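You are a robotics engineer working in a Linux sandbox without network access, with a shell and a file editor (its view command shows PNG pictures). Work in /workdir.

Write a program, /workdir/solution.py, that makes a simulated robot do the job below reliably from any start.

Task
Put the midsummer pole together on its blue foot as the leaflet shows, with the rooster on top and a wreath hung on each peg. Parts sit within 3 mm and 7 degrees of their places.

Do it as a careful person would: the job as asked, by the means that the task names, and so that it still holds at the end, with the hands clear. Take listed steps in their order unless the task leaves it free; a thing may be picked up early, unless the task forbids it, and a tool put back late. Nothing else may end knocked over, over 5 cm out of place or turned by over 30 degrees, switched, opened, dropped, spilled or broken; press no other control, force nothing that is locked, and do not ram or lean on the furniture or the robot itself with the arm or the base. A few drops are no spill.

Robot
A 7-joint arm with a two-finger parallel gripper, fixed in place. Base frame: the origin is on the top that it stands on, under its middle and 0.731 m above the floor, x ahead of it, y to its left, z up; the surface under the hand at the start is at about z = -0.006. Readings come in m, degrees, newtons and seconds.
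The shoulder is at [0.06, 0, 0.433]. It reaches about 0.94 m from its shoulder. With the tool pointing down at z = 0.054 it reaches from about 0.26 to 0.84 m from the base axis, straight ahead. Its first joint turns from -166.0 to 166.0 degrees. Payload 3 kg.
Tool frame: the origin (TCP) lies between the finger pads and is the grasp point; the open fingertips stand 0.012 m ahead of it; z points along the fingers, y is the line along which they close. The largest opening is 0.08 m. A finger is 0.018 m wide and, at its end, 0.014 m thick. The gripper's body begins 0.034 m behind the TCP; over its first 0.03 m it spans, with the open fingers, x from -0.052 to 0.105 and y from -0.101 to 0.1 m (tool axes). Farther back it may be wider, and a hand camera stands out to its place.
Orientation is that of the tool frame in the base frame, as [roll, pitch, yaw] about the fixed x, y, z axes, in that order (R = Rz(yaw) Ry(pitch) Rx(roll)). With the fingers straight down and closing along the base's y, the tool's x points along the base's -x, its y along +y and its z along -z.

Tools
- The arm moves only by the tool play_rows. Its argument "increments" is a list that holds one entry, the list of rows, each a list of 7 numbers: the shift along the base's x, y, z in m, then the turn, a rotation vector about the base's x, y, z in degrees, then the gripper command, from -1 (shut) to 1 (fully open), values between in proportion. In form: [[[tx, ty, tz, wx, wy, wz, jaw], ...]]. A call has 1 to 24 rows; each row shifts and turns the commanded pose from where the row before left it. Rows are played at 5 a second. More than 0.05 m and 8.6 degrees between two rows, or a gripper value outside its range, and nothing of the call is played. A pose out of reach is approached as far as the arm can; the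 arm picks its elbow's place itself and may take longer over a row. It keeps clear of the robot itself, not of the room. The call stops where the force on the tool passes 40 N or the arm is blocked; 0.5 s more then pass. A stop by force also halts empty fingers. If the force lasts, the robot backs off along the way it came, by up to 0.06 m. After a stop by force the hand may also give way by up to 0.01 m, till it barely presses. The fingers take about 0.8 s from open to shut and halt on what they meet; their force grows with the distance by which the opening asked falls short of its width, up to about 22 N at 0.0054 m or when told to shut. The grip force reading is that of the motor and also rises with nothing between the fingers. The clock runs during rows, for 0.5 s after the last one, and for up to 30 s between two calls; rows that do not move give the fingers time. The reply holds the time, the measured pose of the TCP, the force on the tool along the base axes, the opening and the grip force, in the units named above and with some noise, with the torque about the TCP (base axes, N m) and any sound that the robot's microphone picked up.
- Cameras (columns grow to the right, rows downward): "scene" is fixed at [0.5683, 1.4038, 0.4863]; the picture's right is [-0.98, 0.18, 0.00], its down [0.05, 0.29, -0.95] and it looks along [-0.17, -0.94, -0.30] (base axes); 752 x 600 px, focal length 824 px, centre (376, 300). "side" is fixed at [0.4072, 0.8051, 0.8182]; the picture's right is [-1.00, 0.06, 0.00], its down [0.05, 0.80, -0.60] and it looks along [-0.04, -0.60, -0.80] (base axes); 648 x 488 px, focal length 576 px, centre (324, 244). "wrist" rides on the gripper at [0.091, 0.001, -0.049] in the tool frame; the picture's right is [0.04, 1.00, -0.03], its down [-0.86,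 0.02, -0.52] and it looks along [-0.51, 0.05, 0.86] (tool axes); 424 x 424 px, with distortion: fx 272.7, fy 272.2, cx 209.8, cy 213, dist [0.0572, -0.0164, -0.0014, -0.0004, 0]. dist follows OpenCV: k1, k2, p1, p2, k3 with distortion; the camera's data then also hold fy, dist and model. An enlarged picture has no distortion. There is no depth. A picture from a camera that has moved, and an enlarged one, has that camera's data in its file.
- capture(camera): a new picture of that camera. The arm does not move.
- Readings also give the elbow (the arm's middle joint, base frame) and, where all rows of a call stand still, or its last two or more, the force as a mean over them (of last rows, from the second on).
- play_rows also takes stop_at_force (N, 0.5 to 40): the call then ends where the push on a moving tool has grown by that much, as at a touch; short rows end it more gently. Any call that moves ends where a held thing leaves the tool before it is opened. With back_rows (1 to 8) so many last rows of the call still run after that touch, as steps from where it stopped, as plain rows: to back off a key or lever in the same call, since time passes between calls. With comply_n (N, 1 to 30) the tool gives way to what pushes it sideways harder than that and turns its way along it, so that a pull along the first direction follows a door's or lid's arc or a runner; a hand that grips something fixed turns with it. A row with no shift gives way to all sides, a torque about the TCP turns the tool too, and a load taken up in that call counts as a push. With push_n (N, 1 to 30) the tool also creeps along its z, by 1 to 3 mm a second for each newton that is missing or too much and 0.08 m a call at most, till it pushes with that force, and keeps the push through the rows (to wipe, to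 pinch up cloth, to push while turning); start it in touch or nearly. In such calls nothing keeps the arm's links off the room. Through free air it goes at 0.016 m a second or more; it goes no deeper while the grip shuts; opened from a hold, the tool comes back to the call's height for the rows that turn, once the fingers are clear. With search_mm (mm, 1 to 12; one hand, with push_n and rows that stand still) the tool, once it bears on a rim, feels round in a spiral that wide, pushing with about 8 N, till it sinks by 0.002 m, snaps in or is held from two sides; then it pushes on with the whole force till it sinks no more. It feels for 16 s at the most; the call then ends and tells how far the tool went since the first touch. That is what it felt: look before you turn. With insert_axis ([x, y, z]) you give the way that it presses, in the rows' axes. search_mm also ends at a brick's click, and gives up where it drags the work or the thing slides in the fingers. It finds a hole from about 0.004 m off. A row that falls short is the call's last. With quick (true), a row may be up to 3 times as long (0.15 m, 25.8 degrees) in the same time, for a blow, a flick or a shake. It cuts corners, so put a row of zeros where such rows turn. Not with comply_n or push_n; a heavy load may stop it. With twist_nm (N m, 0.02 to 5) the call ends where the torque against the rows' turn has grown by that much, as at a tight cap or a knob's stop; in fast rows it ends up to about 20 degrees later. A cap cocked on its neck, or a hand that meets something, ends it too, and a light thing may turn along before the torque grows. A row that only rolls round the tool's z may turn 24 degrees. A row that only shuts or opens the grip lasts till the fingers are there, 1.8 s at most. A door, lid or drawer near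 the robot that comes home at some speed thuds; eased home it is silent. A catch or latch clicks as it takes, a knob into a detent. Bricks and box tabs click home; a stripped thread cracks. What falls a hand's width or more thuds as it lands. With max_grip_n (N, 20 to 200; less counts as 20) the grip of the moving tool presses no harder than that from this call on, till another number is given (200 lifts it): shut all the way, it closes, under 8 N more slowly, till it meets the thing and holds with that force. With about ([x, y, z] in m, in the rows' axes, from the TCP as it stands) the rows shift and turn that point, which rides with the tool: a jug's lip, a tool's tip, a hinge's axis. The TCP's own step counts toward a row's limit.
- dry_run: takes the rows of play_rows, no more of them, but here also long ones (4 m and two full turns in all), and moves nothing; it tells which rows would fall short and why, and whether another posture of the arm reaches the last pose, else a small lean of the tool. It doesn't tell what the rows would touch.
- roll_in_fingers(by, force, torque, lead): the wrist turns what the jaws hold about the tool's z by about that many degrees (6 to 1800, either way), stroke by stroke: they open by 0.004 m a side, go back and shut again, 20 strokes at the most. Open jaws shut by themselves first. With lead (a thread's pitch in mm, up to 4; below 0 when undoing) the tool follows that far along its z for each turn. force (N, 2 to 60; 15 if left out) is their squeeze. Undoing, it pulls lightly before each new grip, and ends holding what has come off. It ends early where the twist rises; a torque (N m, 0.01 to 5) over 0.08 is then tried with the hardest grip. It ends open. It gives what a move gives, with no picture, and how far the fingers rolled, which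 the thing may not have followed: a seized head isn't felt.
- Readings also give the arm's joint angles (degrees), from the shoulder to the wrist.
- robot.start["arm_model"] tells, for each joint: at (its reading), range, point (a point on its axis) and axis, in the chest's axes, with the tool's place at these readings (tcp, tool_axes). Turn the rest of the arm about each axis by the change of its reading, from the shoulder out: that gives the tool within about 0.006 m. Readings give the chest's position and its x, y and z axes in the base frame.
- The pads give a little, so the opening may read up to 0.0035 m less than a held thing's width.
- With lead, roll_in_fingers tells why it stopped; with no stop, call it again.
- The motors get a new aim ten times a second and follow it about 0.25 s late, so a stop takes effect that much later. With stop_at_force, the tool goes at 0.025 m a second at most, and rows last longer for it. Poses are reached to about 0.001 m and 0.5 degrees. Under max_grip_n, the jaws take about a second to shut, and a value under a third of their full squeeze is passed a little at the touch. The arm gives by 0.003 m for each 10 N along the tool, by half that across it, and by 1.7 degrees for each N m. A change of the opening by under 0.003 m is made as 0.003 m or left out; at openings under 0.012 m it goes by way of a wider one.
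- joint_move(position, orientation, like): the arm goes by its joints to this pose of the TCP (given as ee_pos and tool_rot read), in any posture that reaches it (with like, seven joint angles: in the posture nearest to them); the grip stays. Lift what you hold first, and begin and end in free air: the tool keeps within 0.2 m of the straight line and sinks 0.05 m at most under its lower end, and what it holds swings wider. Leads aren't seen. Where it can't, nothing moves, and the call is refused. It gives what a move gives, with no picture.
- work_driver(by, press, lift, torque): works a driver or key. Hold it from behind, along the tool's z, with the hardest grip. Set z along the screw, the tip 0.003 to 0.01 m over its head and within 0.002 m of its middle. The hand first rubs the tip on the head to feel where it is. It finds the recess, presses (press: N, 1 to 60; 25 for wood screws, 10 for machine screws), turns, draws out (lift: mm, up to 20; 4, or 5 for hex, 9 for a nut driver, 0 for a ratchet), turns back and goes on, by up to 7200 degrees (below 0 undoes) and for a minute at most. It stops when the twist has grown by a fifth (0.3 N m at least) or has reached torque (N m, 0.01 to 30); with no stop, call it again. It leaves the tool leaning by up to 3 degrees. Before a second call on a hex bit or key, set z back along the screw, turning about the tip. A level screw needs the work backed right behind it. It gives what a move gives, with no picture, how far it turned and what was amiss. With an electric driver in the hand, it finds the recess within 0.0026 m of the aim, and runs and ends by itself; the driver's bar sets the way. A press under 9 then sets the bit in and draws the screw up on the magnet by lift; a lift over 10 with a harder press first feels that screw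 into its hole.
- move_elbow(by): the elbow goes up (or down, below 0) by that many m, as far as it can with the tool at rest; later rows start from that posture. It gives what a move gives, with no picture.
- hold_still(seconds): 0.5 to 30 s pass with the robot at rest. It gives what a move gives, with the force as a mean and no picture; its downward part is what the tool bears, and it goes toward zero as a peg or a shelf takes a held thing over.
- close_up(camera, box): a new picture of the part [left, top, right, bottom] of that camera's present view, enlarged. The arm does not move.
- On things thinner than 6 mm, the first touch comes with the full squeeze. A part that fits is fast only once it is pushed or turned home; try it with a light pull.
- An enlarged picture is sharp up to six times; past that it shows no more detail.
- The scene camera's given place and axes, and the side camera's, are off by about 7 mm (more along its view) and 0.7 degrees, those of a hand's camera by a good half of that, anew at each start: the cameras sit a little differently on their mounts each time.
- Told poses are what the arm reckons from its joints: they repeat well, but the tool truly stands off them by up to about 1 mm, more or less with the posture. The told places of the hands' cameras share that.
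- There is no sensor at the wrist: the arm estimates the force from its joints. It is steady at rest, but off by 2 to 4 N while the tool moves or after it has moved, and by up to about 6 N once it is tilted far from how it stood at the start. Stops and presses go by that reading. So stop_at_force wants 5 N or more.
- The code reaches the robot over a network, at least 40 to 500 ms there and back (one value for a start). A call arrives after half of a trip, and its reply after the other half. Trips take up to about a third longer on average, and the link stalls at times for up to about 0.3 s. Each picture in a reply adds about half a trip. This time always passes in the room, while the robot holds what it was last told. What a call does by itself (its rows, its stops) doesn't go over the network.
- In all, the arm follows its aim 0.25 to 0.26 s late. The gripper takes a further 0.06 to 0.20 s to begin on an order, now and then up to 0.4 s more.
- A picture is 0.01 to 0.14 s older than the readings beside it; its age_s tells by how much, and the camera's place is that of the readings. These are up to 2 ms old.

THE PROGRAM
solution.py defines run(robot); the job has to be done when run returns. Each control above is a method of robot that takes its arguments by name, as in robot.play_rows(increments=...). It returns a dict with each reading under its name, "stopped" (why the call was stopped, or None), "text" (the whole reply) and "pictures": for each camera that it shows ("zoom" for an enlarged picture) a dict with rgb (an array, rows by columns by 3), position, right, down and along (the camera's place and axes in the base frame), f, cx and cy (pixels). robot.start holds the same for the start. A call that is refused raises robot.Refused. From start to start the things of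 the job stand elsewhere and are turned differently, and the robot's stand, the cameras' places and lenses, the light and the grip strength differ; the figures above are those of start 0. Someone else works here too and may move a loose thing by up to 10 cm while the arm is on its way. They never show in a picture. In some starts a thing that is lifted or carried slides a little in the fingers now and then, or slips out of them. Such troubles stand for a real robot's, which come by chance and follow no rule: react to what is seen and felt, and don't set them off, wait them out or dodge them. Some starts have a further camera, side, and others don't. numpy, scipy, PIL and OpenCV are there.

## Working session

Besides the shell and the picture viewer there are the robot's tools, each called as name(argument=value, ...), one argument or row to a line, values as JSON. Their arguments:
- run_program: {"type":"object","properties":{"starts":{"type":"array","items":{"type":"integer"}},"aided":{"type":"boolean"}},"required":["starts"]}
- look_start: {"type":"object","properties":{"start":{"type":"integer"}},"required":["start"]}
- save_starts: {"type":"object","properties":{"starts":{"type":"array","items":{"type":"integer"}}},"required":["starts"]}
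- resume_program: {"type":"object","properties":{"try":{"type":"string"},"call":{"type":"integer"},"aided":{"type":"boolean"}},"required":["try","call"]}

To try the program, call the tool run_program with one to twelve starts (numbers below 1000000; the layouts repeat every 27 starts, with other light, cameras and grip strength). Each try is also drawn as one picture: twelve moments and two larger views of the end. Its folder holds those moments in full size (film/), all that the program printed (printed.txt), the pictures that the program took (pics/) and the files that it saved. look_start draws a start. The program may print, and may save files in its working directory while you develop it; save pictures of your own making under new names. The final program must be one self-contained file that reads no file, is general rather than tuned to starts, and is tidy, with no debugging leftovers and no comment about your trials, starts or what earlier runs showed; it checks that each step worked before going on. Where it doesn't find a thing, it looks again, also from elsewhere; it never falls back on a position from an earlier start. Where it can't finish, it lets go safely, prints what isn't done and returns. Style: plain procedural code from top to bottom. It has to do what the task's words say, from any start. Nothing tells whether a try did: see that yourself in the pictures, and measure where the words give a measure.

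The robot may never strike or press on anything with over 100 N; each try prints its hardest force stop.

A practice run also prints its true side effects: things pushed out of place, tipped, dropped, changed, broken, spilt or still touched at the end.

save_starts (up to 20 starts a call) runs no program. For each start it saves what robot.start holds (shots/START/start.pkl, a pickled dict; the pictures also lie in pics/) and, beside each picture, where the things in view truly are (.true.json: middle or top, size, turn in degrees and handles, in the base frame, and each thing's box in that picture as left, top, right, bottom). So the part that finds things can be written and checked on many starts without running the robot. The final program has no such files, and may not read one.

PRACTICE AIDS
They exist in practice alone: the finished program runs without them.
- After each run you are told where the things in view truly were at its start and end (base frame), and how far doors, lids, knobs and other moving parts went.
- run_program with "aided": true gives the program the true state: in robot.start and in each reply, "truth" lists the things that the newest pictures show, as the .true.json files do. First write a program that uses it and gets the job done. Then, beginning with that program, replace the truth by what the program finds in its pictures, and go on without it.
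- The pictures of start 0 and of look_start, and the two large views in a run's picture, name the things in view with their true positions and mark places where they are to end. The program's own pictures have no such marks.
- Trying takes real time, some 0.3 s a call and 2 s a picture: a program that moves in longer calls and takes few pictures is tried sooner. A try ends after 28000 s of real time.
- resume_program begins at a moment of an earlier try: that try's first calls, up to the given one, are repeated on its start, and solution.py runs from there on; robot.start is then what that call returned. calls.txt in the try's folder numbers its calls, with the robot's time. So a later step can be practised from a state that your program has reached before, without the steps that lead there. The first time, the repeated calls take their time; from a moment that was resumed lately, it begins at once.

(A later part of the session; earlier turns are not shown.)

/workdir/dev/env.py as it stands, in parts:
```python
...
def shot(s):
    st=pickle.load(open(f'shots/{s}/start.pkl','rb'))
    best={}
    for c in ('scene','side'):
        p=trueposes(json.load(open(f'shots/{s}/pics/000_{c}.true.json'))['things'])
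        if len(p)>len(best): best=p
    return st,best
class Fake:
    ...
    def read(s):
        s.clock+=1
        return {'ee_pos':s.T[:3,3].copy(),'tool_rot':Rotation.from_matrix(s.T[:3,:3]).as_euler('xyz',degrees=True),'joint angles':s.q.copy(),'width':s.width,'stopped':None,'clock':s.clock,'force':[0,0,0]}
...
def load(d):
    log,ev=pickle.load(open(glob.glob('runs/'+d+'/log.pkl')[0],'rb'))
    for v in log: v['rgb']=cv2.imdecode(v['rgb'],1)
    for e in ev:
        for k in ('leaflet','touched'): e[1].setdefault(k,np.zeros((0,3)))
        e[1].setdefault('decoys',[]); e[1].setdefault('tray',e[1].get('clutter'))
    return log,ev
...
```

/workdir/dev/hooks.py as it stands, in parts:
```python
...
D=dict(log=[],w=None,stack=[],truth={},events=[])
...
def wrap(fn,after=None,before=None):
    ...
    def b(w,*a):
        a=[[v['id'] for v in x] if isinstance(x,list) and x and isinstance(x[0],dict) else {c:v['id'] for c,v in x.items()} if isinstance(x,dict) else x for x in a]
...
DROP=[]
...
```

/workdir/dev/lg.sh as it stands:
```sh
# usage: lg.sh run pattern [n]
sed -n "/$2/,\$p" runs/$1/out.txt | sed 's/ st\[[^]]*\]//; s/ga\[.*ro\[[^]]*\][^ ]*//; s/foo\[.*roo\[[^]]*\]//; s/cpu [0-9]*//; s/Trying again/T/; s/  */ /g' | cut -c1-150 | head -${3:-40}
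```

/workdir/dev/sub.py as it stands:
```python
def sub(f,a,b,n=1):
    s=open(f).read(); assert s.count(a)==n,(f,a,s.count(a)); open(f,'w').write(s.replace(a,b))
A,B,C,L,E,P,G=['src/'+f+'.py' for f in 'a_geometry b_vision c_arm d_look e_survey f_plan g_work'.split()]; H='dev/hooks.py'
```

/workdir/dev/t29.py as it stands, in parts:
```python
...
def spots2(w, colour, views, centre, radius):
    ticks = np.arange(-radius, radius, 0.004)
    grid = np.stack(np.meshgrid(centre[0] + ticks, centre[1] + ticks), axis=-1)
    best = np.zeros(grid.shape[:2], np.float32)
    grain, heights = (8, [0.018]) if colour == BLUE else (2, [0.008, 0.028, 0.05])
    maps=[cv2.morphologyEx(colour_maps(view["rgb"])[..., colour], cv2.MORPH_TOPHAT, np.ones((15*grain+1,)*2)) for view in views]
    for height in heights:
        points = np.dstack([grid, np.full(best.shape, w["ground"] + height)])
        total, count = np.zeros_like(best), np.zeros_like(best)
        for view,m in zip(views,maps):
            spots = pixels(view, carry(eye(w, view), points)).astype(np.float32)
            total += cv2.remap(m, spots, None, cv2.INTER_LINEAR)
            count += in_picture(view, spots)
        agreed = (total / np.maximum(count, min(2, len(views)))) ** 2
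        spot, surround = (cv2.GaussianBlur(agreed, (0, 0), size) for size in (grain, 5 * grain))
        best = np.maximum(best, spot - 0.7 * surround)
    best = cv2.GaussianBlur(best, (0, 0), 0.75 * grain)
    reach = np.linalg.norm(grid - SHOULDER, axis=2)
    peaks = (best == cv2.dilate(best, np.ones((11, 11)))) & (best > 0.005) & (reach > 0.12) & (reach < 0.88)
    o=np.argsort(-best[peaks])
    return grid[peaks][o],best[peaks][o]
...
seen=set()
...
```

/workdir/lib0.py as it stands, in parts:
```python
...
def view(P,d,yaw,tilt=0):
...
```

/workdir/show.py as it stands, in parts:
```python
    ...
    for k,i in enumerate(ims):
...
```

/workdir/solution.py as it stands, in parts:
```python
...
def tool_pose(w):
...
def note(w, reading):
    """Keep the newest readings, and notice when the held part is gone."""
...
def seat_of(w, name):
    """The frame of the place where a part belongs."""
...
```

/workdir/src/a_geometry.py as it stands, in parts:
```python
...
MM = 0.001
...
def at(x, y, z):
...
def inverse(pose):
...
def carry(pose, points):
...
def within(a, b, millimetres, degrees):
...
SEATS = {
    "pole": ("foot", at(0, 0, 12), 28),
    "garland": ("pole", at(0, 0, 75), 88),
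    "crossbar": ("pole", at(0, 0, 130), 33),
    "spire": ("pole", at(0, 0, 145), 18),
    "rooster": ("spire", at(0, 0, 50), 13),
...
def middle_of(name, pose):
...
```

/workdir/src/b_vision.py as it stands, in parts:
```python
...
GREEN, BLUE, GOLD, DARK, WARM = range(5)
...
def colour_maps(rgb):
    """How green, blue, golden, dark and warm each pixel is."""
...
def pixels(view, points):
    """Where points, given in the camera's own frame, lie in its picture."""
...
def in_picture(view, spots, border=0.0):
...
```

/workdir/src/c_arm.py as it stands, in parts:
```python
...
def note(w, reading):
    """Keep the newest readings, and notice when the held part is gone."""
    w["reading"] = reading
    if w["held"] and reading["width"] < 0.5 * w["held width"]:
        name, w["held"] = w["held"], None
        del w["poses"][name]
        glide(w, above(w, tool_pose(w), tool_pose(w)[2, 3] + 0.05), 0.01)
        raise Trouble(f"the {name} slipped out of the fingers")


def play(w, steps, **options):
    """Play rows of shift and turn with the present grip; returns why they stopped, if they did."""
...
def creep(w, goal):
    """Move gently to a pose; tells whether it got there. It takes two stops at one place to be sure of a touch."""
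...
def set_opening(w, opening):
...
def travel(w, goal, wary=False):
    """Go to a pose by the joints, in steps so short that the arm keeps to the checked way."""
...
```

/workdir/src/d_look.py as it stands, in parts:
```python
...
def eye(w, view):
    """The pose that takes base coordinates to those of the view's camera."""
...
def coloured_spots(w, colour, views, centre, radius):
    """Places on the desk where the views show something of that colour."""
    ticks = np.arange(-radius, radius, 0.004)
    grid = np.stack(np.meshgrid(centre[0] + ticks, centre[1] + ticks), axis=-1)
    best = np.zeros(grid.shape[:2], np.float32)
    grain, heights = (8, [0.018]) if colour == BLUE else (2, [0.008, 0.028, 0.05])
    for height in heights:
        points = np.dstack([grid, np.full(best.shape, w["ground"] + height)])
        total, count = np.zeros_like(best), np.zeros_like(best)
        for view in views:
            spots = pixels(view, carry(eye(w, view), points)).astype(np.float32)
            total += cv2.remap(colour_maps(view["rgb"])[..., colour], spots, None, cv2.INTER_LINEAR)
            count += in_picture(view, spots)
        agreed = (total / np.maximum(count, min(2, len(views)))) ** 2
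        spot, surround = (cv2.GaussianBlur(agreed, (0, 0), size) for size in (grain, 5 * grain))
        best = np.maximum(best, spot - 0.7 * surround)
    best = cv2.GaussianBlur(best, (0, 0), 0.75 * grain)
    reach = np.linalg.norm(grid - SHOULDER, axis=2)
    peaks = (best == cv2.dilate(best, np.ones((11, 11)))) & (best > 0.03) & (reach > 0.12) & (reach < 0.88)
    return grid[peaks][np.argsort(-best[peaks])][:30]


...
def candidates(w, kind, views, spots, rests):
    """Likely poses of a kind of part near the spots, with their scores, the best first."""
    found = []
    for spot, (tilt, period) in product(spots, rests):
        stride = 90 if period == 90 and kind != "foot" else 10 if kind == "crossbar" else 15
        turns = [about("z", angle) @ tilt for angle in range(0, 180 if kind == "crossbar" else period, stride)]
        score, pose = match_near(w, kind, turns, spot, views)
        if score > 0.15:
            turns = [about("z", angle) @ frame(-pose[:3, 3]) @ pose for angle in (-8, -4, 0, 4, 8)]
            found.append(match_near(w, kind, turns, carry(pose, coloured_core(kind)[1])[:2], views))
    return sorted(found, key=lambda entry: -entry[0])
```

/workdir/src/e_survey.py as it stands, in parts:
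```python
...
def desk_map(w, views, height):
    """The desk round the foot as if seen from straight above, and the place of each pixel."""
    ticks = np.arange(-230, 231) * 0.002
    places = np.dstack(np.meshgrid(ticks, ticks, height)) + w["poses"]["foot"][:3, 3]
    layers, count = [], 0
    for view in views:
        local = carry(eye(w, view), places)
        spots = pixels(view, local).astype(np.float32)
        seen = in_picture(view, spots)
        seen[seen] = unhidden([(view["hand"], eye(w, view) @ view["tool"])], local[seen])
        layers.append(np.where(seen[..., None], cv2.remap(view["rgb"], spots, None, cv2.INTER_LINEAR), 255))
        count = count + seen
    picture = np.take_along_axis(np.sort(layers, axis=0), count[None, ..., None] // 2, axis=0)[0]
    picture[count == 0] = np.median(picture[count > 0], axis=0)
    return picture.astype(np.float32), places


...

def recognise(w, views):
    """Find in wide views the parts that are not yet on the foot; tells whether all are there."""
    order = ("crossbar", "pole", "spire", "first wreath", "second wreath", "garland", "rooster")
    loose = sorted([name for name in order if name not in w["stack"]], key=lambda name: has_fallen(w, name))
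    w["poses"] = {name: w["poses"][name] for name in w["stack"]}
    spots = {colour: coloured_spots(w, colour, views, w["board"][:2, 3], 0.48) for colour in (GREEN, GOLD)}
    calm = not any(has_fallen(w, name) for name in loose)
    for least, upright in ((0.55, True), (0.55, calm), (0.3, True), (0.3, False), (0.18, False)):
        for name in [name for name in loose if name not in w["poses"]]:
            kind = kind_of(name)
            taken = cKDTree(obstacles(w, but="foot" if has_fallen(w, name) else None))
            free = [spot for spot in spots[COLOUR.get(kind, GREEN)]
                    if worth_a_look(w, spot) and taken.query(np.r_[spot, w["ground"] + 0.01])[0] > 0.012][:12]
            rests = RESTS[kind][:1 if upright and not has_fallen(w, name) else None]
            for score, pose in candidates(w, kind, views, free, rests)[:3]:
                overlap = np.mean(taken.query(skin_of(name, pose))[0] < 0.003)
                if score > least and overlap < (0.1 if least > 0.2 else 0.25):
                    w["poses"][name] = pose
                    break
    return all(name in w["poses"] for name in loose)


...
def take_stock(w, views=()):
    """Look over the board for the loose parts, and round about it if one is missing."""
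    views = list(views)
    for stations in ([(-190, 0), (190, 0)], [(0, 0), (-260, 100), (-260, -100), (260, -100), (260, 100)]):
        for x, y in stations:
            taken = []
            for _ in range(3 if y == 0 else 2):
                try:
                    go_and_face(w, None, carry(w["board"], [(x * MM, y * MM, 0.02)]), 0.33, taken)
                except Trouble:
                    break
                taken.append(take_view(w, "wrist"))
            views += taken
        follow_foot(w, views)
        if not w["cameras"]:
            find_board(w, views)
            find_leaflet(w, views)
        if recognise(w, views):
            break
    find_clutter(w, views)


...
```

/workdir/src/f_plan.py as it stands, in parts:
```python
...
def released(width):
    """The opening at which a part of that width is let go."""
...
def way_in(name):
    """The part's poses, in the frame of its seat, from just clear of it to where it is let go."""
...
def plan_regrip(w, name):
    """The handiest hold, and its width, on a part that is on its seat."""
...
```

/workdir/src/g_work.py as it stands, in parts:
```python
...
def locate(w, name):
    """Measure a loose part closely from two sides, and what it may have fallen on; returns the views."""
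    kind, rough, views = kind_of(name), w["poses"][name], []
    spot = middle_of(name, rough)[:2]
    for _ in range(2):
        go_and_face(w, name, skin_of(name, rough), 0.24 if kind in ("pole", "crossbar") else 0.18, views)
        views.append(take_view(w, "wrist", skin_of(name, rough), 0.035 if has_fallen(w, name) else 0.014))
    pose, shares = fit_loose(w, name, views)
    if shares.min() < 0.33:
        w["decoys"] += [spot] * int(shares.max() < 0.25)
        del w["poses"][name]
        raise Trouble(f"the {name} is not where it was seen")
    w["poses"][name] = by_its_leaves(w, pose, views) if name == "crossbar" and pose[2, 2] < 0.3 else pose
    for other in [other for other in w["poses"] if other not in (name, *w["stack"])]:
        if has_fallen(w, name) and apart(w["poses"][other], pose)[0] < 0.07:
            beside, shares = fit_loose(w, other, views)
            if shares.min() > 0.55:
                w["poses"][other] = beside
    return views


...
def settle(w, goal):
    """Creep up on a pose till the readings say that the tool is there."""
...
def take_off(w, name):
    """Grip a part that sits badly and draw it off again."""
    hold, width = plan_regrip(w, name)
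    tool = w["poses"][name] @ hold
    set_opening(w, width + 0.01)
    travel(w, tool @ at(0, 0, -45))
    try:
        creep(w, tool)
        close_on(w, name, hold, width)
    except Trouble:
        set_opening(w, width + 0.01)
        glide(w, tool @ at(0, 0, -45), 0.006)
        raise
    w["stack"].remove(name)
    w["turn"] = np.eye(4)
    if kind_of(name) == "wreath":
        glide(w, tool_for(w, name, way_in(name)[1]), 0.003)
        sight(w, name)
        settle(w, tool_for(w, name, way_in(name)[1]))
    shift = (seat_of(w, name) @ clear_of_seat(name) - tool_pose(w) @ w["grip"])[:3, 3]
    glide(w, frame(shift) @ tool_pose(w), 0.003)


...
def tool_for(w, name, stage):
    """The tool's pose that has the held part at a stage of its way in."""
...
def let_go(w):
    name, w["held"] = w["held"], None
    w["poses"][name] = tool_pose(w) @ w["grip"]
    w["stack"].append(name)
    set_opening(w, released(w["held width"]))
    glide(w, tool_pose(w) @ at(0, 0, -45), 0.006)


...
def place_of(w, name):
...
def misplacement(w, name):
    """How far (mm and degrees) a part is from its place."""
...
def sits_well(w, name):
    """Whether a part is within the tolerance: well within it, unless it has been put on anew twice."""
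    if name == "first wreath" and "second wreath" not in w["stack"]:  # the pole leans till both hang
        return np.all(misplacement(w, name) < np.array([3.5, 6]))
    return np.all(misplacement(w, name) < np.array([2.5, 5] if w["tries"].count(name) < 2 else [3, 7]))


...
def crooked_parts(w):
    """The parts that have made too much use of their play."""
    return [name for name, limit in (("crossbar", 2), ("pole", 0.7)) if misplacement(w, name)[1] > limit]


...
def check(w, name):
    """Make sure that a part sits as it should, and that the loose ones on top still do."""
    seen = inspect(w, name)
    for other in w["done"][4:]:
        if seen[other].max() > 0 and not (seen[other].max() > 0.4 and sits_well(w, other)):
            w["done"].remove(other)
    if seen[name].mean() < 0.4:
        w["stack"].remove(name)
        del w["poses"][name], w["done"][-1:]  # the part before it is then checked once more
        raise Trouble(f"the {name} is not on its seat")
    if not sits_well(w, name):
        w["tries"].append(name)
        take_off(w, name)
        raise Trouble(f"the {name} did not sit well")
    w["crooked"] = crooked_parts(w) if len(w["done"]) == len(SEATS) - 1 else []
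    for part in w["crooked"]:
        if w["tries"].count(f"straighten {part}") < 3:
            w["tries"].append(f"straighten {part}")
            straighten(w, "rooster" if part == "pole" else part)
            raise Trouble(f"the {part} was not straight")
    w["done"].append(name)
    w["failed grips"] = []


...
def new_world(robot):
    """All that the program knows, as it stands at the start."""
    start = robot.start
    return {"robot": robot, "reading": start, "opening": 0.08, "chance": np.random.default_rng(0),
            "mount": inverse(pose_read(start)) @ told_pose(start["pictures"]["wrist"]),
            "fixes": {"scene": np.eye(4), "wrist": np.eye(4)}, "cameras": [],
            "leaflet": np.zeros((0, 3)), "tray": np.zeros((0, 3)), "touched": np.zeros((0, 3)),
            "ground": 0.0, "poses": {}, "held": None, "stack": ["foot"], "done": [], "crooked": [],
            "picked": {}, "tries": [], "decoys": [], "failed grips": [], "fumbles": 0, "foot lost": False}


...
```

```bash
cd /workdir && cat > dev/t13.py <<'EOF'
exec(open('dev/env.py').read())
rows=[]
for d in ('033_start2728','033_start2729','032_start2719'):
    log,ev=load(d)
    r=[e for e in ev if e[0]=='recognise'][0]; f=[e for e in ev if e[0] in('refit',) and e[2][0]=='rooster']
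    t=middle_of('rooster',f[0][2][1]) if '2729' not in d else np.array([.629,.199,.015])
    w=r[1]; vs=[log[k] for k in r[2][0]]; ims=[];ms=[]
    for v in vs:
        p=pixels(v,carry(eye(w,v),t))
        if in_picture(v,p):
            c=cv2.resize(cv2.getRectSubPix(v['rgb'],(70,70),tuple(map(float,p))),None,fx=2.5,fy=2.5); ims.append(c); ms.append(np.dstack([colour_maps(c)[...,GOLD]*255]*3).astype(np.uint8))
    z=np.zeros_like(ims[0]); rows+=[np.hstack((ims+[z]*8)[:8]),np.hstack((ms+[z]*8)[:8])]
cv2.imwrite('v/a.jpg',np.vstack(rows)[...,::-1])
EOF
python3 - < dev/t13.py
```

```text
(no output)
```

View /workdir/v/a.jpg

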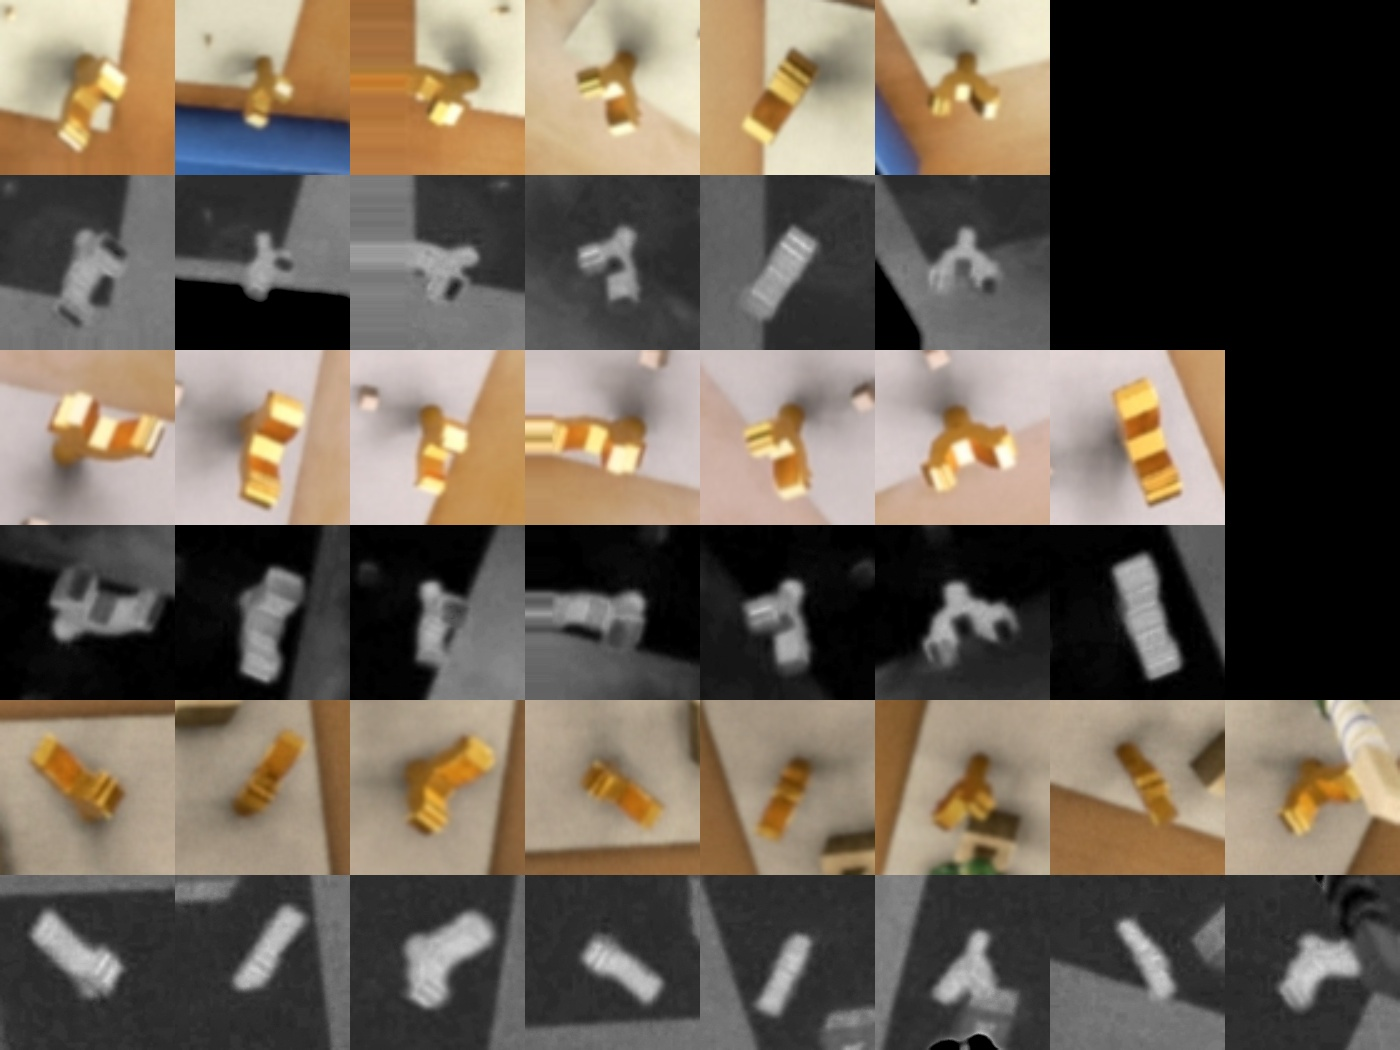

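```bash
cd /workdir && cp -r src src_old33 && cat > /tmp/e.py <<'EOF'
exec(open('dev/sub.py').read())
sub(C,'''    """Keep the newest readings, and notice when the held part is gone."""
    w["reading"] = reading
    if w["held"] and reading["width"] < 0.5 * w["held width"]:
        name, w["held"] = w["held"], None
        del w["poses"][name]
''','''    """Keep the newest readings. If the held part is gone, free the fingers of whatever they shut on instead."""
    w["reading"] = reading
    if w["held"] and (reading["width"] < 0.5 * w["held width"] or "left the tool" in str(reading["stopped"])):
        name, w["held"] = w["held"], None
        del w["poses"][name]
        set_opening(w, w["held width"] + 0.007)
''')
sub(E,'''    grain, heights = (8, [0.018]) if colour == BLUE else (2, [0.008, 0.028, 0.05])
''','''    grain, heights = (8, [0.018]) if colour == BLUE else (2, [0.008, 0.028, 0.05])
    tints = [colour_maps(view["rgb"])[..., colour] for view in views]
    if colour == GOLD:  # wood looks golden too, but in wide patches
        tints = [cv2.morphologyEx(tint, cv2.MORPH_TOPHAT, np.ones((31, 31))) for tint in tints]
''')
sub(E,'''        for view in views:
            spots = pixels(view, carry(eye(w, view), points)).astype(np.float32)
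            total += cv2.remap(colour_maps(view["rgb"])[..., colour], spots, None, cv2.INTER_LINEAR)
''','''        for view, tint in zip(views, tints):
            spots = pixels(view, carry(eye(w, view), points)).astype(np.float32)
            total += cv2.remap(tint, spots, None, cv2.INTER_LINEAR)
''')
sub(E,'(best > 0.03)','(best > 0.02)')
sub(E,'        if score > 0.15:\n','        if score > 0.09:\n')
sub(E,'def recognise(w, views):','def recognise(w, views, faintest):')
sub(E,'(0.3, False), (0.18, False))','(0.3, False), (faintest, False))')
sub(E,'''    for stations in ([(-190, 0), (190, 0)], [(0, 0), (-260, 100), (-260, -100), (260, -100), (260, 100)]):
''','''    ends, corners = [(-190, 0), (190, 0)], [(0, 0), (-260, 100), (-260, -100), (260, -100), (260, 100)]
    for stations, faintest in ((ends, 0.22), (corners, 0.11)):
''')
sub(E,'if recognise(w, views):','if recognise(w, views, faintest):')
sub(G,'int(shares.max() < 0.25)','int(shares.mean() < 0.28)')
EOF
python3 /tmp/e.py; grep -n "recognise" dev/*.py | cut -c1-120; grep -h "recognise" runs/0[23]*/out.txt | awk '{print $3}' | sort | uniq -c
```

```text
dev/hooks.py:59:    truth_now(w); print(clk(w),'recognise',r,'cpu %.0f'%t,' '.join(n[:3]+err(w,n).split(']')[0]+']' for 
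dev/hooks.py:60:wrap('recognise',_rec,event('recognise'))
dev/t13.py:5:    r=[e for e in ev if e[0]=='recognise'][0]; f=[e for e in ev if e[0] in('refit',) and e[2][0]=='rooster'
dev/t29.py:30:    r=[e for e in ev if e[0]=='recognise']
     60 False
    295 TrueTraceback (most recent call last):
  File "/tmp/e.py", line 14, in <module>
    sub(E,'''    grain, heights = (8, [0.018]) if colour == BLUE else (2, [0.008, 0.028, 0.05])
    ~~~^^^^^^^^^^^^^^^^^^^^^^^^^^^^^^^^^^^^^^^^^^^^^^^^^^^^^^^^^^^^^^^^^^^^^^^^^^^^^^^^^^^^^^^^
    ''','''    grain, heights = (8, [0.018]) if colour == BLUE else (2, [0.008, 0.028, 0.05])
    ^^^^^^^^^^^^^^^^^^^^^^^^^^^^^^^^^^^^^^^^^^^^^^^^^^^^^^^^^^^^^^^^^^^^^^^^^^^^^^^^^^^^^^^^^
    ...<2 lines>...
            tints = [cv2.morphologyEx(tint, cv2.MORPH_TOPHAT, np.ones((31, 31))) for tint in tints]
            ^^^^^^^^^^^^^^^^^^^^^^^^^^^^^^^^^^^^^^^^^^^^^^^^^^^^^^^^^^^^^^^^^^^^^^^^^^^^^^^^^^^^^^^
    ''')
    ^^^^
  File "<string>", line 2, in sub
AssertionError: ('src/e_survey.py', '    grain, heights = (8, [0.018]) if colour == BLUE else (2, [0.008, 0.028, 0.05])\n', 0)
```

```bash
cd /workdir && cp src_old33/c_arm.py src/ && grep -n "^def " src/d_look.py src/e_survey.py | sed -n 9,16p && python3 - <<'EOF'
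s=open('/tmp/e.py').read()
s=s.replace("exec(open('dev/sub.py').read())","""exec(open('dev/sub.py').read())
_s=sub
def sub(f,a,b,n=1): _s(L if f==E and a not in open(E).read() else f,a,b,n)""")
exec(s)
sub(G,'''    if name == "first wreath" and "second wreath" not in w["stack"]:  # the pole leans till both hang
        return np.all(misplacement(w, name) < np.array([3.5, 6]))
''','''    if ("first wreath" in w["stack"]) != ("second wreath" in w["stack"]):  # the pole leans till both hang
        return np.all(misplacement(w, name) < np.array([4, 6]))
''')
sub(G,'''    """The parts that have made too much use of their play."""
    return [name for name, limit in (("crossbar", 2), ("pole", 0.7)) if misplacement(w, name)[1] > limit]
''','''    """The parts that have made too much use of their play; the pole's lean shows at the rooster."""
    plumb = w["poses"]["foot"] @ SEATS["pole"][1] @ SEATS["spire"][1] @ SEATS["rooster"][1]
    lean = np.linalg.norm(middle_of("rooster", w["poses"]["rooster"]) - middle_of("rooster", plumb)) / MM
    faults = {"crossbar": misplacement(w, "crossbar")[1] / 2, "pole": lean / 2.2}
    return [name for name, fault in faults.items() if fault > 1 + 0.12 * w["tries"].count(f"straighten {name}")]
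''')
sub(G,'''    for other in w["done"][4:]:
        if seen[other].max() > 0 and not (seen[other].max() > 0.4 and sits_well(w, other)):
            w["done"].remove(other)
''','''    w["checked"].append(name)
    for other in [other for other in w["done"][4:] if other not in w["checked"]]:
        if seen[other].max() > 0 and not (seen[other].max() > 0.4 and sits_well(w, other)):
            w["done"].remove(other)
''')
sub(G,'''    w["stack"].append(name)
    set_opening(w, released(w["held width"]))
''','''    w["stack"].append(name)
    w["checked"] = []
    set_opening(w, released(w["held width"]))
''')
sub(G,'''    travel(w, tool @ at(0, 0, -45))
    if creep(w, tool):
''','''    travel(w, tool @ at(0, 0, -45))
    w["checked"] = []
    if creep(w, tool):
''')
sub(G,'''"stack": ["foot"], "done": [], "crooked": [],''','''"stack": ["foot"], "done": [], "checked": [], "crooked": [],''')
sub(G,'''    """Grip a part that sits badly and draw it off again."""
    hold, width = plan_regrip(w, name)
    tool = w["poses"][name] @ hold
''','''    """Grip a part that sits badly and draw it off again; a wreath is next aimed against its miss along the peg."""
    hold, width = plan_regrip(w, name)
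    tool, miss = w["poses"][name] @ hold, (inverse(place_of(w, name)) @ w["poses"][name])[2, 3] / MM
''')
sub(G,'''        settle(w, tool_for(w, name, way_in(name)[1]))
    shift =''','''        settle(w, tool_for(w, name, way_in(name)[1]))
        w["turn"] = at(0, 0, -0.6 * np.clip(miss, -3, 3))
    shift =''')
EOF
cat > dev/t30.py <<'EOF'
exec(open('dev/env.py').read())
old={}
for f in sorted(glob.glob('/workdir/src_old33/*.py')): exec(open(f).read(),old)
st=shot(2)[0]
for d in sorted(glob.glob('runs/03[123]_start*'))[K::2]:
    log,ev=load(d[5:])
    for r in [e for e in ev if e[0]=='recognise'][:4]:
        w=r[1]; w['robot']=Fake(st); vs=[log[k] for k in r[2][0]]
        a=dict(w); ra=old['recognise'](a,vs); b=dict(w); t=time.process_time(); rb=recognise(b,vs,0.22 if len(vs)<12 else 0.11)
        print(d[-4:],len(vs),ra,rb,'%.0fs'%(time.process_time()-t),[(n,(middle_of(n,a['poses'][n])*1000).round() if n in a['poses'] else None,(middle_of(n,b['poses'][n])*1000).round() if n in b['poses'] else None) for n in set(a['poses'])|set(b['poses']) if n not in a['poses'] or n not in b['poses'] or not within(a['poses'][n],b['poses'][n],5,200)])
EOF
for k in 0 1; do (echo K=$k; cat dev/t30.py) | python3 - > dev/o$((k+1)).txt 2>&1 & done; wait; cat dev/o1.txt dev/o2.txt | grep -v "True True .*\[\]"; cat dev/o1.txt dev/o2.txt | awk '{print $5}' | sort -n | tail -3
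```

```text
src/d_look.py:92:def go_and_face(w, name, target, distance, avoid=()):
src/d_look.py:124:def coloured_spots(w, colour, views, centre, radius):
src/d_look.py:146:def coloured_core(kind):
src/d_look.py:152:def match_near(w, kind, turns, spot, views):
src/d_look.py:186:def candidates(w, kind, views, spots, rests):
src/e_survey.py:3:def look_down(w, spot, heading, tilt):
src/e_survey.py:10:def likely_feet(w, views, centre=SHOULDER, radius=0.85):
src/e_survey.py:19:def find_foot(w):
2724 6 False False 4s []
2724 17 False False 9s [('pole', None, array([ 685., -215.,   76.]))]
2724 6 False False 4s []
2728 11 True False 8s [('rooster', array([ 645., -375.,   25.]), None)]
2723 11 True True 5s [('rooster', array([118., -77.,   9.]), array([ 506., -354.,   27.]))]
2729 11 True True 4s [('rooster', array([781., 295.,  12.]), array([629., 200.,  20.]))]
2729 6 True True 2s [('rooster', array([780., 298.,  11.]), array([628., 199.,  21.]))]
2729 6 True True 2s [('rooster', array([781., 299.,  12.]), array([628., 199.,  21.]))]
2729 6 True True 2s [('rooster', array([781., 299.,  12.]), array([628., 199.,  21.]))]
8s
9s
9s
```

```bash
cd /workdir && cat dev/drops.py; cat > dev/late.py <<'EOF'

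LATE={}
_play=play
def play(w,steps,**o):
    n=w['held']
    if not LATE:
        rng=np.random.default_rng(int(w['robot'].start['pictures']['wrist']['rgb'].sum())%100000)
        for m,(_,_,d) in SEATS.items():
            LATE[m]=rng.uniform(1,d-1) if d else rng.uniform(-9,0)
    if n in LATE and LATE[n] is not None and D['stack'] and D['stack'][-1].split(':')[0] in('slide_on','hang'):
        S=inverse(seat_of(w,n)); p=(tool_pose(w)@w['grip'])[:3,3]+np.cumsum(np.array(steps)[:,:3],0); q=carry(S,p)*1000
        hit=q[:,2]<LATE[n] if SEATS[n][2] else q[:,1]>LATE[n]
        if hit.any():
            k=hit.argmax()+1
            if _play(w,list(steps)[:k],**o): return w['reading']['stopped']
            print('LATE DROP',n,round(LATE[n],1)); LATE[n]=None
            w['held']=None; set_opening(w,w['held width']+0.006); set_opening(w,0); w['held']=n
            print('Width then %.1f'%(1000*w['reading']['width']))
            note(w,{**w['reading'],'stopped':'the held thing left the tool'})
    return _play(w,steps,**o)
wrap('slide_on'); wrap('hang')
EOF
cat src/*.py dev/hooks.py dev/late.py > solution.py; awk 'length>120{print FILENAME": "FNR}' src/*.py
```

```text
_run2=run
def run(robot):
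    rng=np.random.default_rng(int(abs(np.sum(robot.start['ee_pos']))*1e4)+SEED)
    DROP.extend(rng.choice(PARTS,COUNT,replace=False).tolist()); print('drops:',DROP)
    _run2(robot)
```

run_program(
  starts=[2724,2729,2725,2728],
)

```text
start 2724: the program ran to its end; ended at 1053 s after 686 calls; force stops 0; side effects: none; picture: runs/034_start2724/film.png
truly, at the start (base frame, m): pole foot middle [0.39, -0.277, 0.026], turned 106.0 degrees; leafy pole middle [0.315, -0.121, 0.087], turned -54.0 degrees; spoked garland middle [0.246, -0.038, 0.013], turned 5.0 degrees; leafy crossbar middle [0.188, -0.159, 0.013], turned 128.0 degrees; pole spire middle [0.476, -0.338, 0.037], turned -176.0 degrees; gilt rooster middle [0.545, -0.463, 0.027], turned 138.0 degrees; flower wreath middle [0.439, -0.397, 0.032], turned 146.0 degrees; flower wreath middle [0.468, -0.491, 0.032], turned 128.0 degrees; midsummer pole board middle [0.364, -0.264, 0.013], turned -50.0 degrees
truly, at the end (base frame, m): pole foot middle [0.39, -0.278, 0.026], turned 106.0 degrees; leafy pole middle [0.391, -0.278, 0.099], turned -164.0 degrees; spoked garland middle [0.391, -0.277, 0.1], turned -75.0 degrees; leafy crossbar middle [0.402, -0.275, 0.155], turned 106.0 degrees; pole spire middle [0.391, -0.278, 0.194], turned -164.0 degrees; gilt rooster middle [0.392, -0.279, 0.234], turned 107.0 degrees; flower wreath middle [0.392, -0.21, 0.14], turned -73.0 degrees; flower wreath middle [0.428, -0.334, 0.14], turned -74.0 degrees; midsummer pole board middle [0.364, -0.264, 0.013], turned -50.0 degrees
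truly, parts that move: disc player lid turns from 0 (shut) to 75 (open) degrees: -0 at the start, -0 to -0 on the way, -0 at the end
LATE DROP pole 4.9
Width then 7.7
Trying again: the pole slipped out of the fingers.
LATE DROP garland 68.0
Width then 10.9
Trying again: the garland slipped out of the fingers.
LATE DROP crossbar 20.9
Width then 0.0
Trying again: the crossbar slipped out of the fingers.
LATE DROP spire 11.2
Width then 11.2
Trying again: the spire slipped out of the fingers.
LATE DROP rooster 3.2
Width then 12.1
Trying again: the rooster slipped out of the fingers.
LATE DROP first wreath -7.1
Width then 9.0
Trying again: the first wreath slipped out of the fingers.
Trying again: the first wreath did not sit well.
LATE DROP second wreath -6.1
Width then 13.9
Trying again: the second wreath slipped out of the fingers.
Trying again: the second wreath did not sit well.
Trying again: the second wreath did not sit well.
Trying again: the rooster did not sit well.
The midsummer pole is put together.

start 2729: the program ran to its end; ended at 833 s after 627 calls; force stops 0; side effects: none; picture: runs/034_start2729/film.png
truly, at the start (base frame, m): pole foot middle [0.459, 0.092, 0.016], turned -172.0 degrees; leafy pole middle [0.33, 0.176, 0.078], turned 82.0 degrees; spoked garland middle [0.556, 0.15, 0.003], turned -146.0 degrees; leafy crossbar middle [0.281, 0.045, 0.004], turned -178.0 degrees; pole spire middle [0.709, 0.138, 0.028], turned 106.0 degrees; gilt rooster middle [0.629, 0.199, 0.017], turned -10.0 degrees; flower wreath middle [0.606, 0.031, 0.023], turned 161.0 degrees; flower wreath middle [0.703, 0.032, 0.023], turned 171.0 degrees
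truly, at the end (base frame, m): pole foot middle [0.459, 0.092, 0.016], turned -172.0 degrees; leafy pole middle [0.459, 0.092, 0.09], turned -171.0 degrees; spoked garland middle [0.459, 0.091, 0.09], turned -78.0 degrees; leafy crossbar middle [0.47, 0.093, 0.146], turned 99.0 degrees; pole spire middle [0.459, 0.092, 0.185], turned -173.0 degrees; gilt rooster middle [0.459, 0.092, 0.224], turned 98.0 degrees; flower wreath middle [0.488, 0.031, 0.13], turned -82.0 degrees; flower wreath middle [0.465, 0.158, 0.131], turned 100.0 degrees; midsummer pole board middle [0.468, 0.115, 0.003], turned -2.0 degrees
LATE DROP pole 10.3
Width then 8.0
Trying again: the pole slipped out of the fingers.
LATE DROP garland 59.8
Width then 8.0
Trying again: the garland slipped out of the fingers.
LATE DROP crossbar 24.5
Width then 7.3
Trying again: the crossbar slipped out of the fingers.
LATE DROP spire 5.1
Width then 11.9
Trying again: the spire slipped out of the fingers.
LATE DROP rooster 2.6
Width then 11.9
Trying again: the rooster slipped out of the fingers.
LATE DROP first wreath -0.3
Width then 8.8
Trying again: the first wreath slipped out of the fingers.
LATE DROP second wreath -4.3
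Width then 9.1
Trying again: the second wreath slipped out of the fingers.
Trying again: the second wreath did not sit well.
Trying again: the first wreath did not sit well.
Trying again: the crossbar was not straight.
Trying again: the pole was not straight.
The midsummer pole is put together.

start 2725: the program ran to its end; ended at 1253 s after 767 calls; force stops 0; side effects: none; picture: runs/034_start2725/film.png
truly, at the start (base frame, m): pole foot middle [0.387, -0.186, 0.025], turned -156.0 degrees; leafy pole middle [0.325, -0.111, 0.086], turned -144.0 degrees; spoked garland middle [0.267, 0.02, 0.012], turned -170.0 degrees; leafy crossbar middle [0.2, -0.132, 0.012], turned 142.0 degrees; pole spire middle [0.497, -0.267, 0.036], turned -162.0 degrees; gilt rooster middle [0.468, -0.248, 0.026], turned -119.0 degrees; flower wreath middle [0.464, -0.349, 0.031], turned 129.0 degrees; flower wreath middle [0.509, -0.447, 0.031], turned 134.0 degrees; midsummer pole board middle [0.386, -0.221, 0.012], turned -46.0 degrees; midsummer pole leaflet middle [0.656, -0.05, 0.131], turned -55.0 degrees
truly, at the end (base frame, m): pole foot middle [0.387, -0.186, 0.025], turned -156.0 degrees; leafy pole middle [0.387, -0.186, 0.098], turned 24.0 degrees; spoked garland middle [0.387, -0.186, 0.099], turned 113.0 degrees; leafy crossbar middle [0.397, -0.181, 0.154], turned 114.0 degrees; pole spire middle [0.387, -0.186, 0.193], turned 115.0 degrees; gilt rooster middle [0.386, -0.186, 0.233], turned 114.0 degrees; flower wreath middle [0.431, -0.237, 0.139], turned 110.0 degrees; flower wreath middle [0.377, -0.12, 0.139], turned 115.0 degrees; midsummer pole board middle [0.386, -0.221, 0.012], turned -46.0 degrees
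truly, parts that move: disc player play key slides from 0 (shut) to 2 (open) mm: -0 at the start, -0 to -0 on the way, -0 at the end; disc player lid turns from 0 (shut) to 75 (open) degrees: -0 at the start, -0 to -0 on the way, -0 at the end
LATE DROP pole 13.3
Width then 7.8
Trying again: the pole slipped out of the fingers.
LATE DROP garland 27.9
Width then 11.5
Trying again: the garland slipped out of the fingers.
LATE DROP crossbar 29.4
Width then 0.0
Trying again: the crossbar slipped out of the fingers.
LATE DROP spire 15.1
Width then 11.1
Trying again: the spire slipped out of the fingers.
LATE DROP rooster 6.7
Width then 37.7
Trying again: the rooster slipped out of the fingers.
LATE DROP first wreath -3.3
Width then 8.5
Trying again: the first wreath slipped out of the fingers.
Trying again: the first wreath did not sit well.
LATE DROP second wreath -7.9
Width then 8.9
Trying again: the second wreath slipped out of the fingers.
Trying again: the second wreath did not sit well.
Trying again: the first wreath did not sit well.
Trying again: the first wreath did not sit well.
Trying again: the pole was not straight.
The midsummer pole is put together.

start 2728: the program ran to its end; ended at 1605 s after 1091 calls; force stops 0; side effects: none; picture: runs/034_start2728/film.png
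truly, at the start (base frame, m): pole foot middle [0.422, -0.24, 0.02], turned -78.0 degrees; leafy pole middle [0.363, -0.134, 0.081], turned -118.0 degrees; spoked garland middle [0.293, 0.014, 0.007], turned -62.0 degrees; leafy crossbar middle [0.226, -0.171, 0.007], turned 137.0 degrees; pole spire middle [0.538, -0.378, 0.031], turned 150.0 degrees; gilt rooster middle [0.645, -0.376, 0.021], turned -76.0 degrees; flower wreath middle [0.455, -0.411, 0.026], turned 126.0 degrees; flower wreath middle [0.517, -0.481, 0.026], turned 124.0 degrees; midsummer pole board middle [0.406, -0.253, 0.007], turned -48.0 degrees
truly, at the end (base frame, m): pole foot middle [0.422, -0.24, 0.02], turned -78.0 degrees; leafy pole middle [0.422, -0.238, 0.093], turned 12.0 degrees; spoked garland middle [0.422, -0.238, 0.094], turned 17.0 degrees; leafy crossbar middle [0.41, -0.239, 0.15], turned -76.0 degrees; pole spire middle [0.42, -0.234, 0.189], turned 13.0 degrees; gilt rooster middle [0.419, -0.231, 0.228], turned -79.0 degrees; flower wreath middle [0.385, -0.176, 0.004], turned 48.0 degrees; flower wreath middle [0.387, -0.178, 0.13], turned -78.0 degrees; midsummer pole board middle [0.406, -0.253, 0.007], turned -48.0 degrees
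truly, parts that move: disc player play key slides from 0 (shut) to 2 (open) mm: -0 at the start, -0 to -0 on the way, -0 at the end; disc player lid turns from 0 (shut) to 75 (open) degrees: -0 at the start, -0 to -0 on the way, -0 at the end; radio tuning dial turns from 0 (shut) to 280 (open) degrees: 35 at the start, 35 to 35 on the way, 35 at the end; radio volume dial turns from 0 (shut) to 240 (open) degrees: 0 at the start, 0 to 0 on the way, 0 at the end; radio aerial turns from 0 (shut) to 115 (open) degrees: -0 at the start, -0 to -0 on the way, -0 at the end; radio power switch slides from 0 (shut) to 14 (open) mm: 0 at the start, 0 to 0 on the way, 0 at the end; radio aerial tip slides from 0 (shut) to 170 (open) mm: 0 at the start, 0 to 0 on the way, 0 at the end
LATE DROP pole 25.2
Width then 7.2
Trying again: the pole slipped out of the fingers.
LATE DROP garland 17.9
Width then 11.2
Trying again: the garland slipped out of the fingers.
LATE DROP crossbar 30.3
Width then 0.0
Trying again: the crossbar slipped out of the fingers.
LATE DROP spire 2.7
Width then 12.0
Trying again: the spire slipped out of the fingers.
LATE DROP rooster 10.3
Width then 11.1
Trying again: the rooster slipped out of the fingers.
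LATE DROP first wreath -4.4
Width then 8.7
Trying again: the first wreath slipped out of the fingers.
Trying again: the first wreath did not sit well.
Trying again: the first wreath is not on its seat.
Trying again: there is no way to grip the second wreath.
Trying again: there is no way to grip the second wreath.
Trying again: there is no way to grip the second wreath.
Trying again: the second wreath is not where it was seen.
Trying again: the hand met something on its way to the second wreath.
Trying again: the fingers did not get the second wreath squarely.
Trying again: there is no way to grip the second wreath.
Trying again: there is no way to grip the second wreath.
Trying again: there is no way to grip the second wreath.
Trying again: there is no way to grip the second wreath.
Trying again: there is no way to grip the second wreath.
Trying again: there is no way to grip the second wreath.
Not done: the second wreath is not in its place.
```

```bash
cd /workdir && sed -n '/locate first wreath/,$p' runs/034_start2728/out.txt | sed 's/ga\[[^]]*\][^ ]* //; s/sp\[[^]]*\][^ ]* //; s/cpu [0-9]*//; s/Trying again/T/; s/  */ /g' | cut -c1-190 | head -52
```

```text
[576] locate first wreath [ 455.19 -412.06 27.33] [0.74 0.72] up 0.01 low -0.2 
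[576] plan 9.3 h352 t-15 h307 t61 [-16.94 19.26 0. ] 
[599] picked, width 8.6 [ 456.14 -412.82 77.91]
[615] e63 grip [ 1.9 -0.4 -1. ] [ 1.9 0.8 -0.1] 1 [0.66 0.81] st[ 0.2 2. -0.3 -0.1 -0.2 -0.5 1.7 -0.5 -2.1 1.5][0.79 0.73] at [ 1.6 -40.9 7. ]
[620] e65 grip [-0.5 0. 0.6] [-0.1 -0.7 0.1] 1 [0.66 0.78] st[ 0.5 2. -0.4 -0.2 0. -0.5 1.7 -0.4 0.4 -0.1][0.79 0.77] at [ -0.2 -22.2 4.8]
LATE DROP first wreath -4.4
Width then 8.7
 stop 627.8 the held thing left the tool [-1.9, -0.9, -1.0] [ 0.3 -1.9 6.1]
T: the first wreath slipped out of the fingers.
[641] e66 inspect first wreath err [ 391.88 -177.74 127.4 ] cr[0.71 0.65]0.9/4 ro[0.4 0.51]1.9/3 fi[0.73 0.78]2.5/7
[641] regrip h227 t-33 [0. 5.23 9.95] 
[667] e68 grip [-1.4 0. -0.8] [ 1.2 0.7 -0.7] 1 [0.67 0.68] st[-1.2 -2.3 0.4 -0.2 -1.4 2. 4. -0.5 0.5 -0.2][0.64 0.71] at [-3. -0.5 -1.2]
T: the first wreath did not sit well.
[675] e70 grip [-1.8 0.2 0.5] [-1. 0. -2.3] 31 [0.68 0.45] st[ 0.7 0. 0.5 -0.4 -1.6 1.6 0.1 -0.9 -2.7 0.5][0.58 0.54] at [ -0.9 -40.1 11.1]
[684] e72 grip [ 0.5 -0.1 0. ] [ 0.6 -1.1 2.7] 31 [0.7 0.51] st[-0.4 0.1 -0.4 -0.7 -1.4 0.5 -0.5 -1.3 0.9 0.3][0.57 0.24] at [ 3.9 -24.7 8.1]
[691] e74 grip [ 0.9 -0.1 -0.6] [ 1.1 1.1 -2.6] 31 [0.68 0.6 ] st[ 1.3 -0.7 0.9 -0.6 -1.2 1.6 -1.8 -0.9 0.8 0. ][0.62 0.7 ] at [ -4.8 -23.7 5.9]
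[698] e76 grip [-2.1 0.1 1.1] [-0.8 -0.8 2.9] 31 [0.64 0.45] st[ 3. 1.3 0.1 -0.5 -1.3 0. -1.4 -1.2 -1.9 0. ][0.58 0.45] at [ 3. -23.6 8.6]
[732] e77 inspect first wreath err [ 386.67 -182.7 133.38] cr[0.72 0.73]0.3/3 ro[0.33 0.34]1.6/3 fi[0.06 0.09]3.0/2
T: the first wreath is not on its seat.
[740] e78 inspect spire err [ 422.76 -241.17 179.61] cr[0.74 0.73]0.6/2 ro[0.45 0.51]1.1/1
[746] e79 inspect rooster err [ 422.87 -239.55 232.6 ] cr[0.71 0.73]1.0/3 ro[0.6 0.67]1.9/2
[774] recognise True foo[ 421.7 -240.55 12.46] pol[ 422.08 -240.68 81.58] gar[ 422.87 -240.73 92.89] cro[ 421.01 -240.67 150.64] spi[ 422.34 -240.87 180.03] roo[ 422.87 -239.55 232.6 ] fir[ 
[786] locate first wreath [ 517.03 -481.3 26.59] [0.73 0.71] up -0.01 low -0.9 
[786] plan 5.5 h171 t-2 h312 t61 [-21.35 9.72 0. ] 
[808] picked, width 9.0 [ 517.25 -481.6 77.24]
[828] e86 grip [ 1.1 0. -0.6] [-0.3 1. -0.2] 1 [0.69 0.77] st[ 0.7 2.1 -0.2 -0.4 0. -0.4 1.7 0.1 2.3 -1. ][0.73 0.71] at [ 0.5 -40.2 6.2]
[831] e88 grip [ 0.3 0. -0.1] [ 0.5 -0.1 0. ] 1 [0.71 0.73] st[-0.7 1.8 0.2 -0.2 0.2 0.2 1.2 0. 0.6 0.3][0.77 0.68] at [ 0.3 -22.1 6.1]
[857] e89 inspect first wreath err [ 386.31 -180.03 130.86] cr[0.63 0.69]0.6/2 ro[0.42 0.25]1.3/2 fi[0.75 0.8 ]2.0/0
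[870] locate second wreath [ 378.96 -179.56 14.27] [0.77 0.73] up 0.93 low 1.2 
[870] plan inf 
[870] shift inf 
T: there is no way to grip the second wreath.
[931] recognise True foo[ 422.72 -241.77 12.78] pol[ 422.15 -239.54 81.87] gar[ 422.71 -239.13 92.78] cro[ 420.71 -237.78 149.76] spi[ 421.8 -236.42 180.35] roo[ 421.24 -232.81 231.81] fir[ 
[953] locate second wreath [ 378.77 -179.84 13.93] [0.73 0.76] up 0.94 low 0.9 
[953] plan inf 
[953] shift inf 
T: there is no way to grip the second wreath.
[1009] recognise True foo[ 422.72 -241.77 12.78] pol[ 422.15 -239.54 81.87] gar[ 422.71 -239.13 92.78] cro[ 420.71 -237.78 149.76] spi[ 421.8 -236.42 180.35] roo[ 421.24 -232.81 231.81] fir[
[1030] locate second wreath [ 378.98 -180.16 13.9 ] [0.74 0.75] up 0.94 low 0.8 
[1030] plan inf 
[1030] shift inf 
T: there is no way to grip the second wreath.
[1083] recognise True foo[ 422.72 -241.77 12.78] pol[ 422.15 -239.54 81.87] gar[ 422.71 -239.13 92.78] cro[ 420.71 -237.78 149.76] spi[ 421.8 -236.42 180.35] roo[ 421.24 -232.81 231.81] fir[
T: the second wreath is not where it was seen.
[1130] recognise True foo[ 422.72 -241.77 12.78] pol[ 422.15 -239.54 81.87] gar[ 422.71 -239.13 92.78] cro[ 420.71 -237.78 149.76] spi[ 421.8 -236.42 180.35] roo[ 421.24 -232.81 231.81] fir[
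[1148] locate second wreath [ 379.1 -179.84 14.21] [0.73 0.77] up -0.94 low 1.0 
[1148] plan inf 
[1148] shift 114.9 h310 t46 
 stop 1198.5 stopped in row 13: [0.9, -0.1, 3.1] 
 stop 1199.5 stopped in row 2: [0.1, -3.1, 1.1] 
T: the hand met something on its way to the second wreath.
[1220] locate second wreath [ 379.09 -178.97 15.5 ] [0.7 0.76] up -0.93 low 1.9 
```

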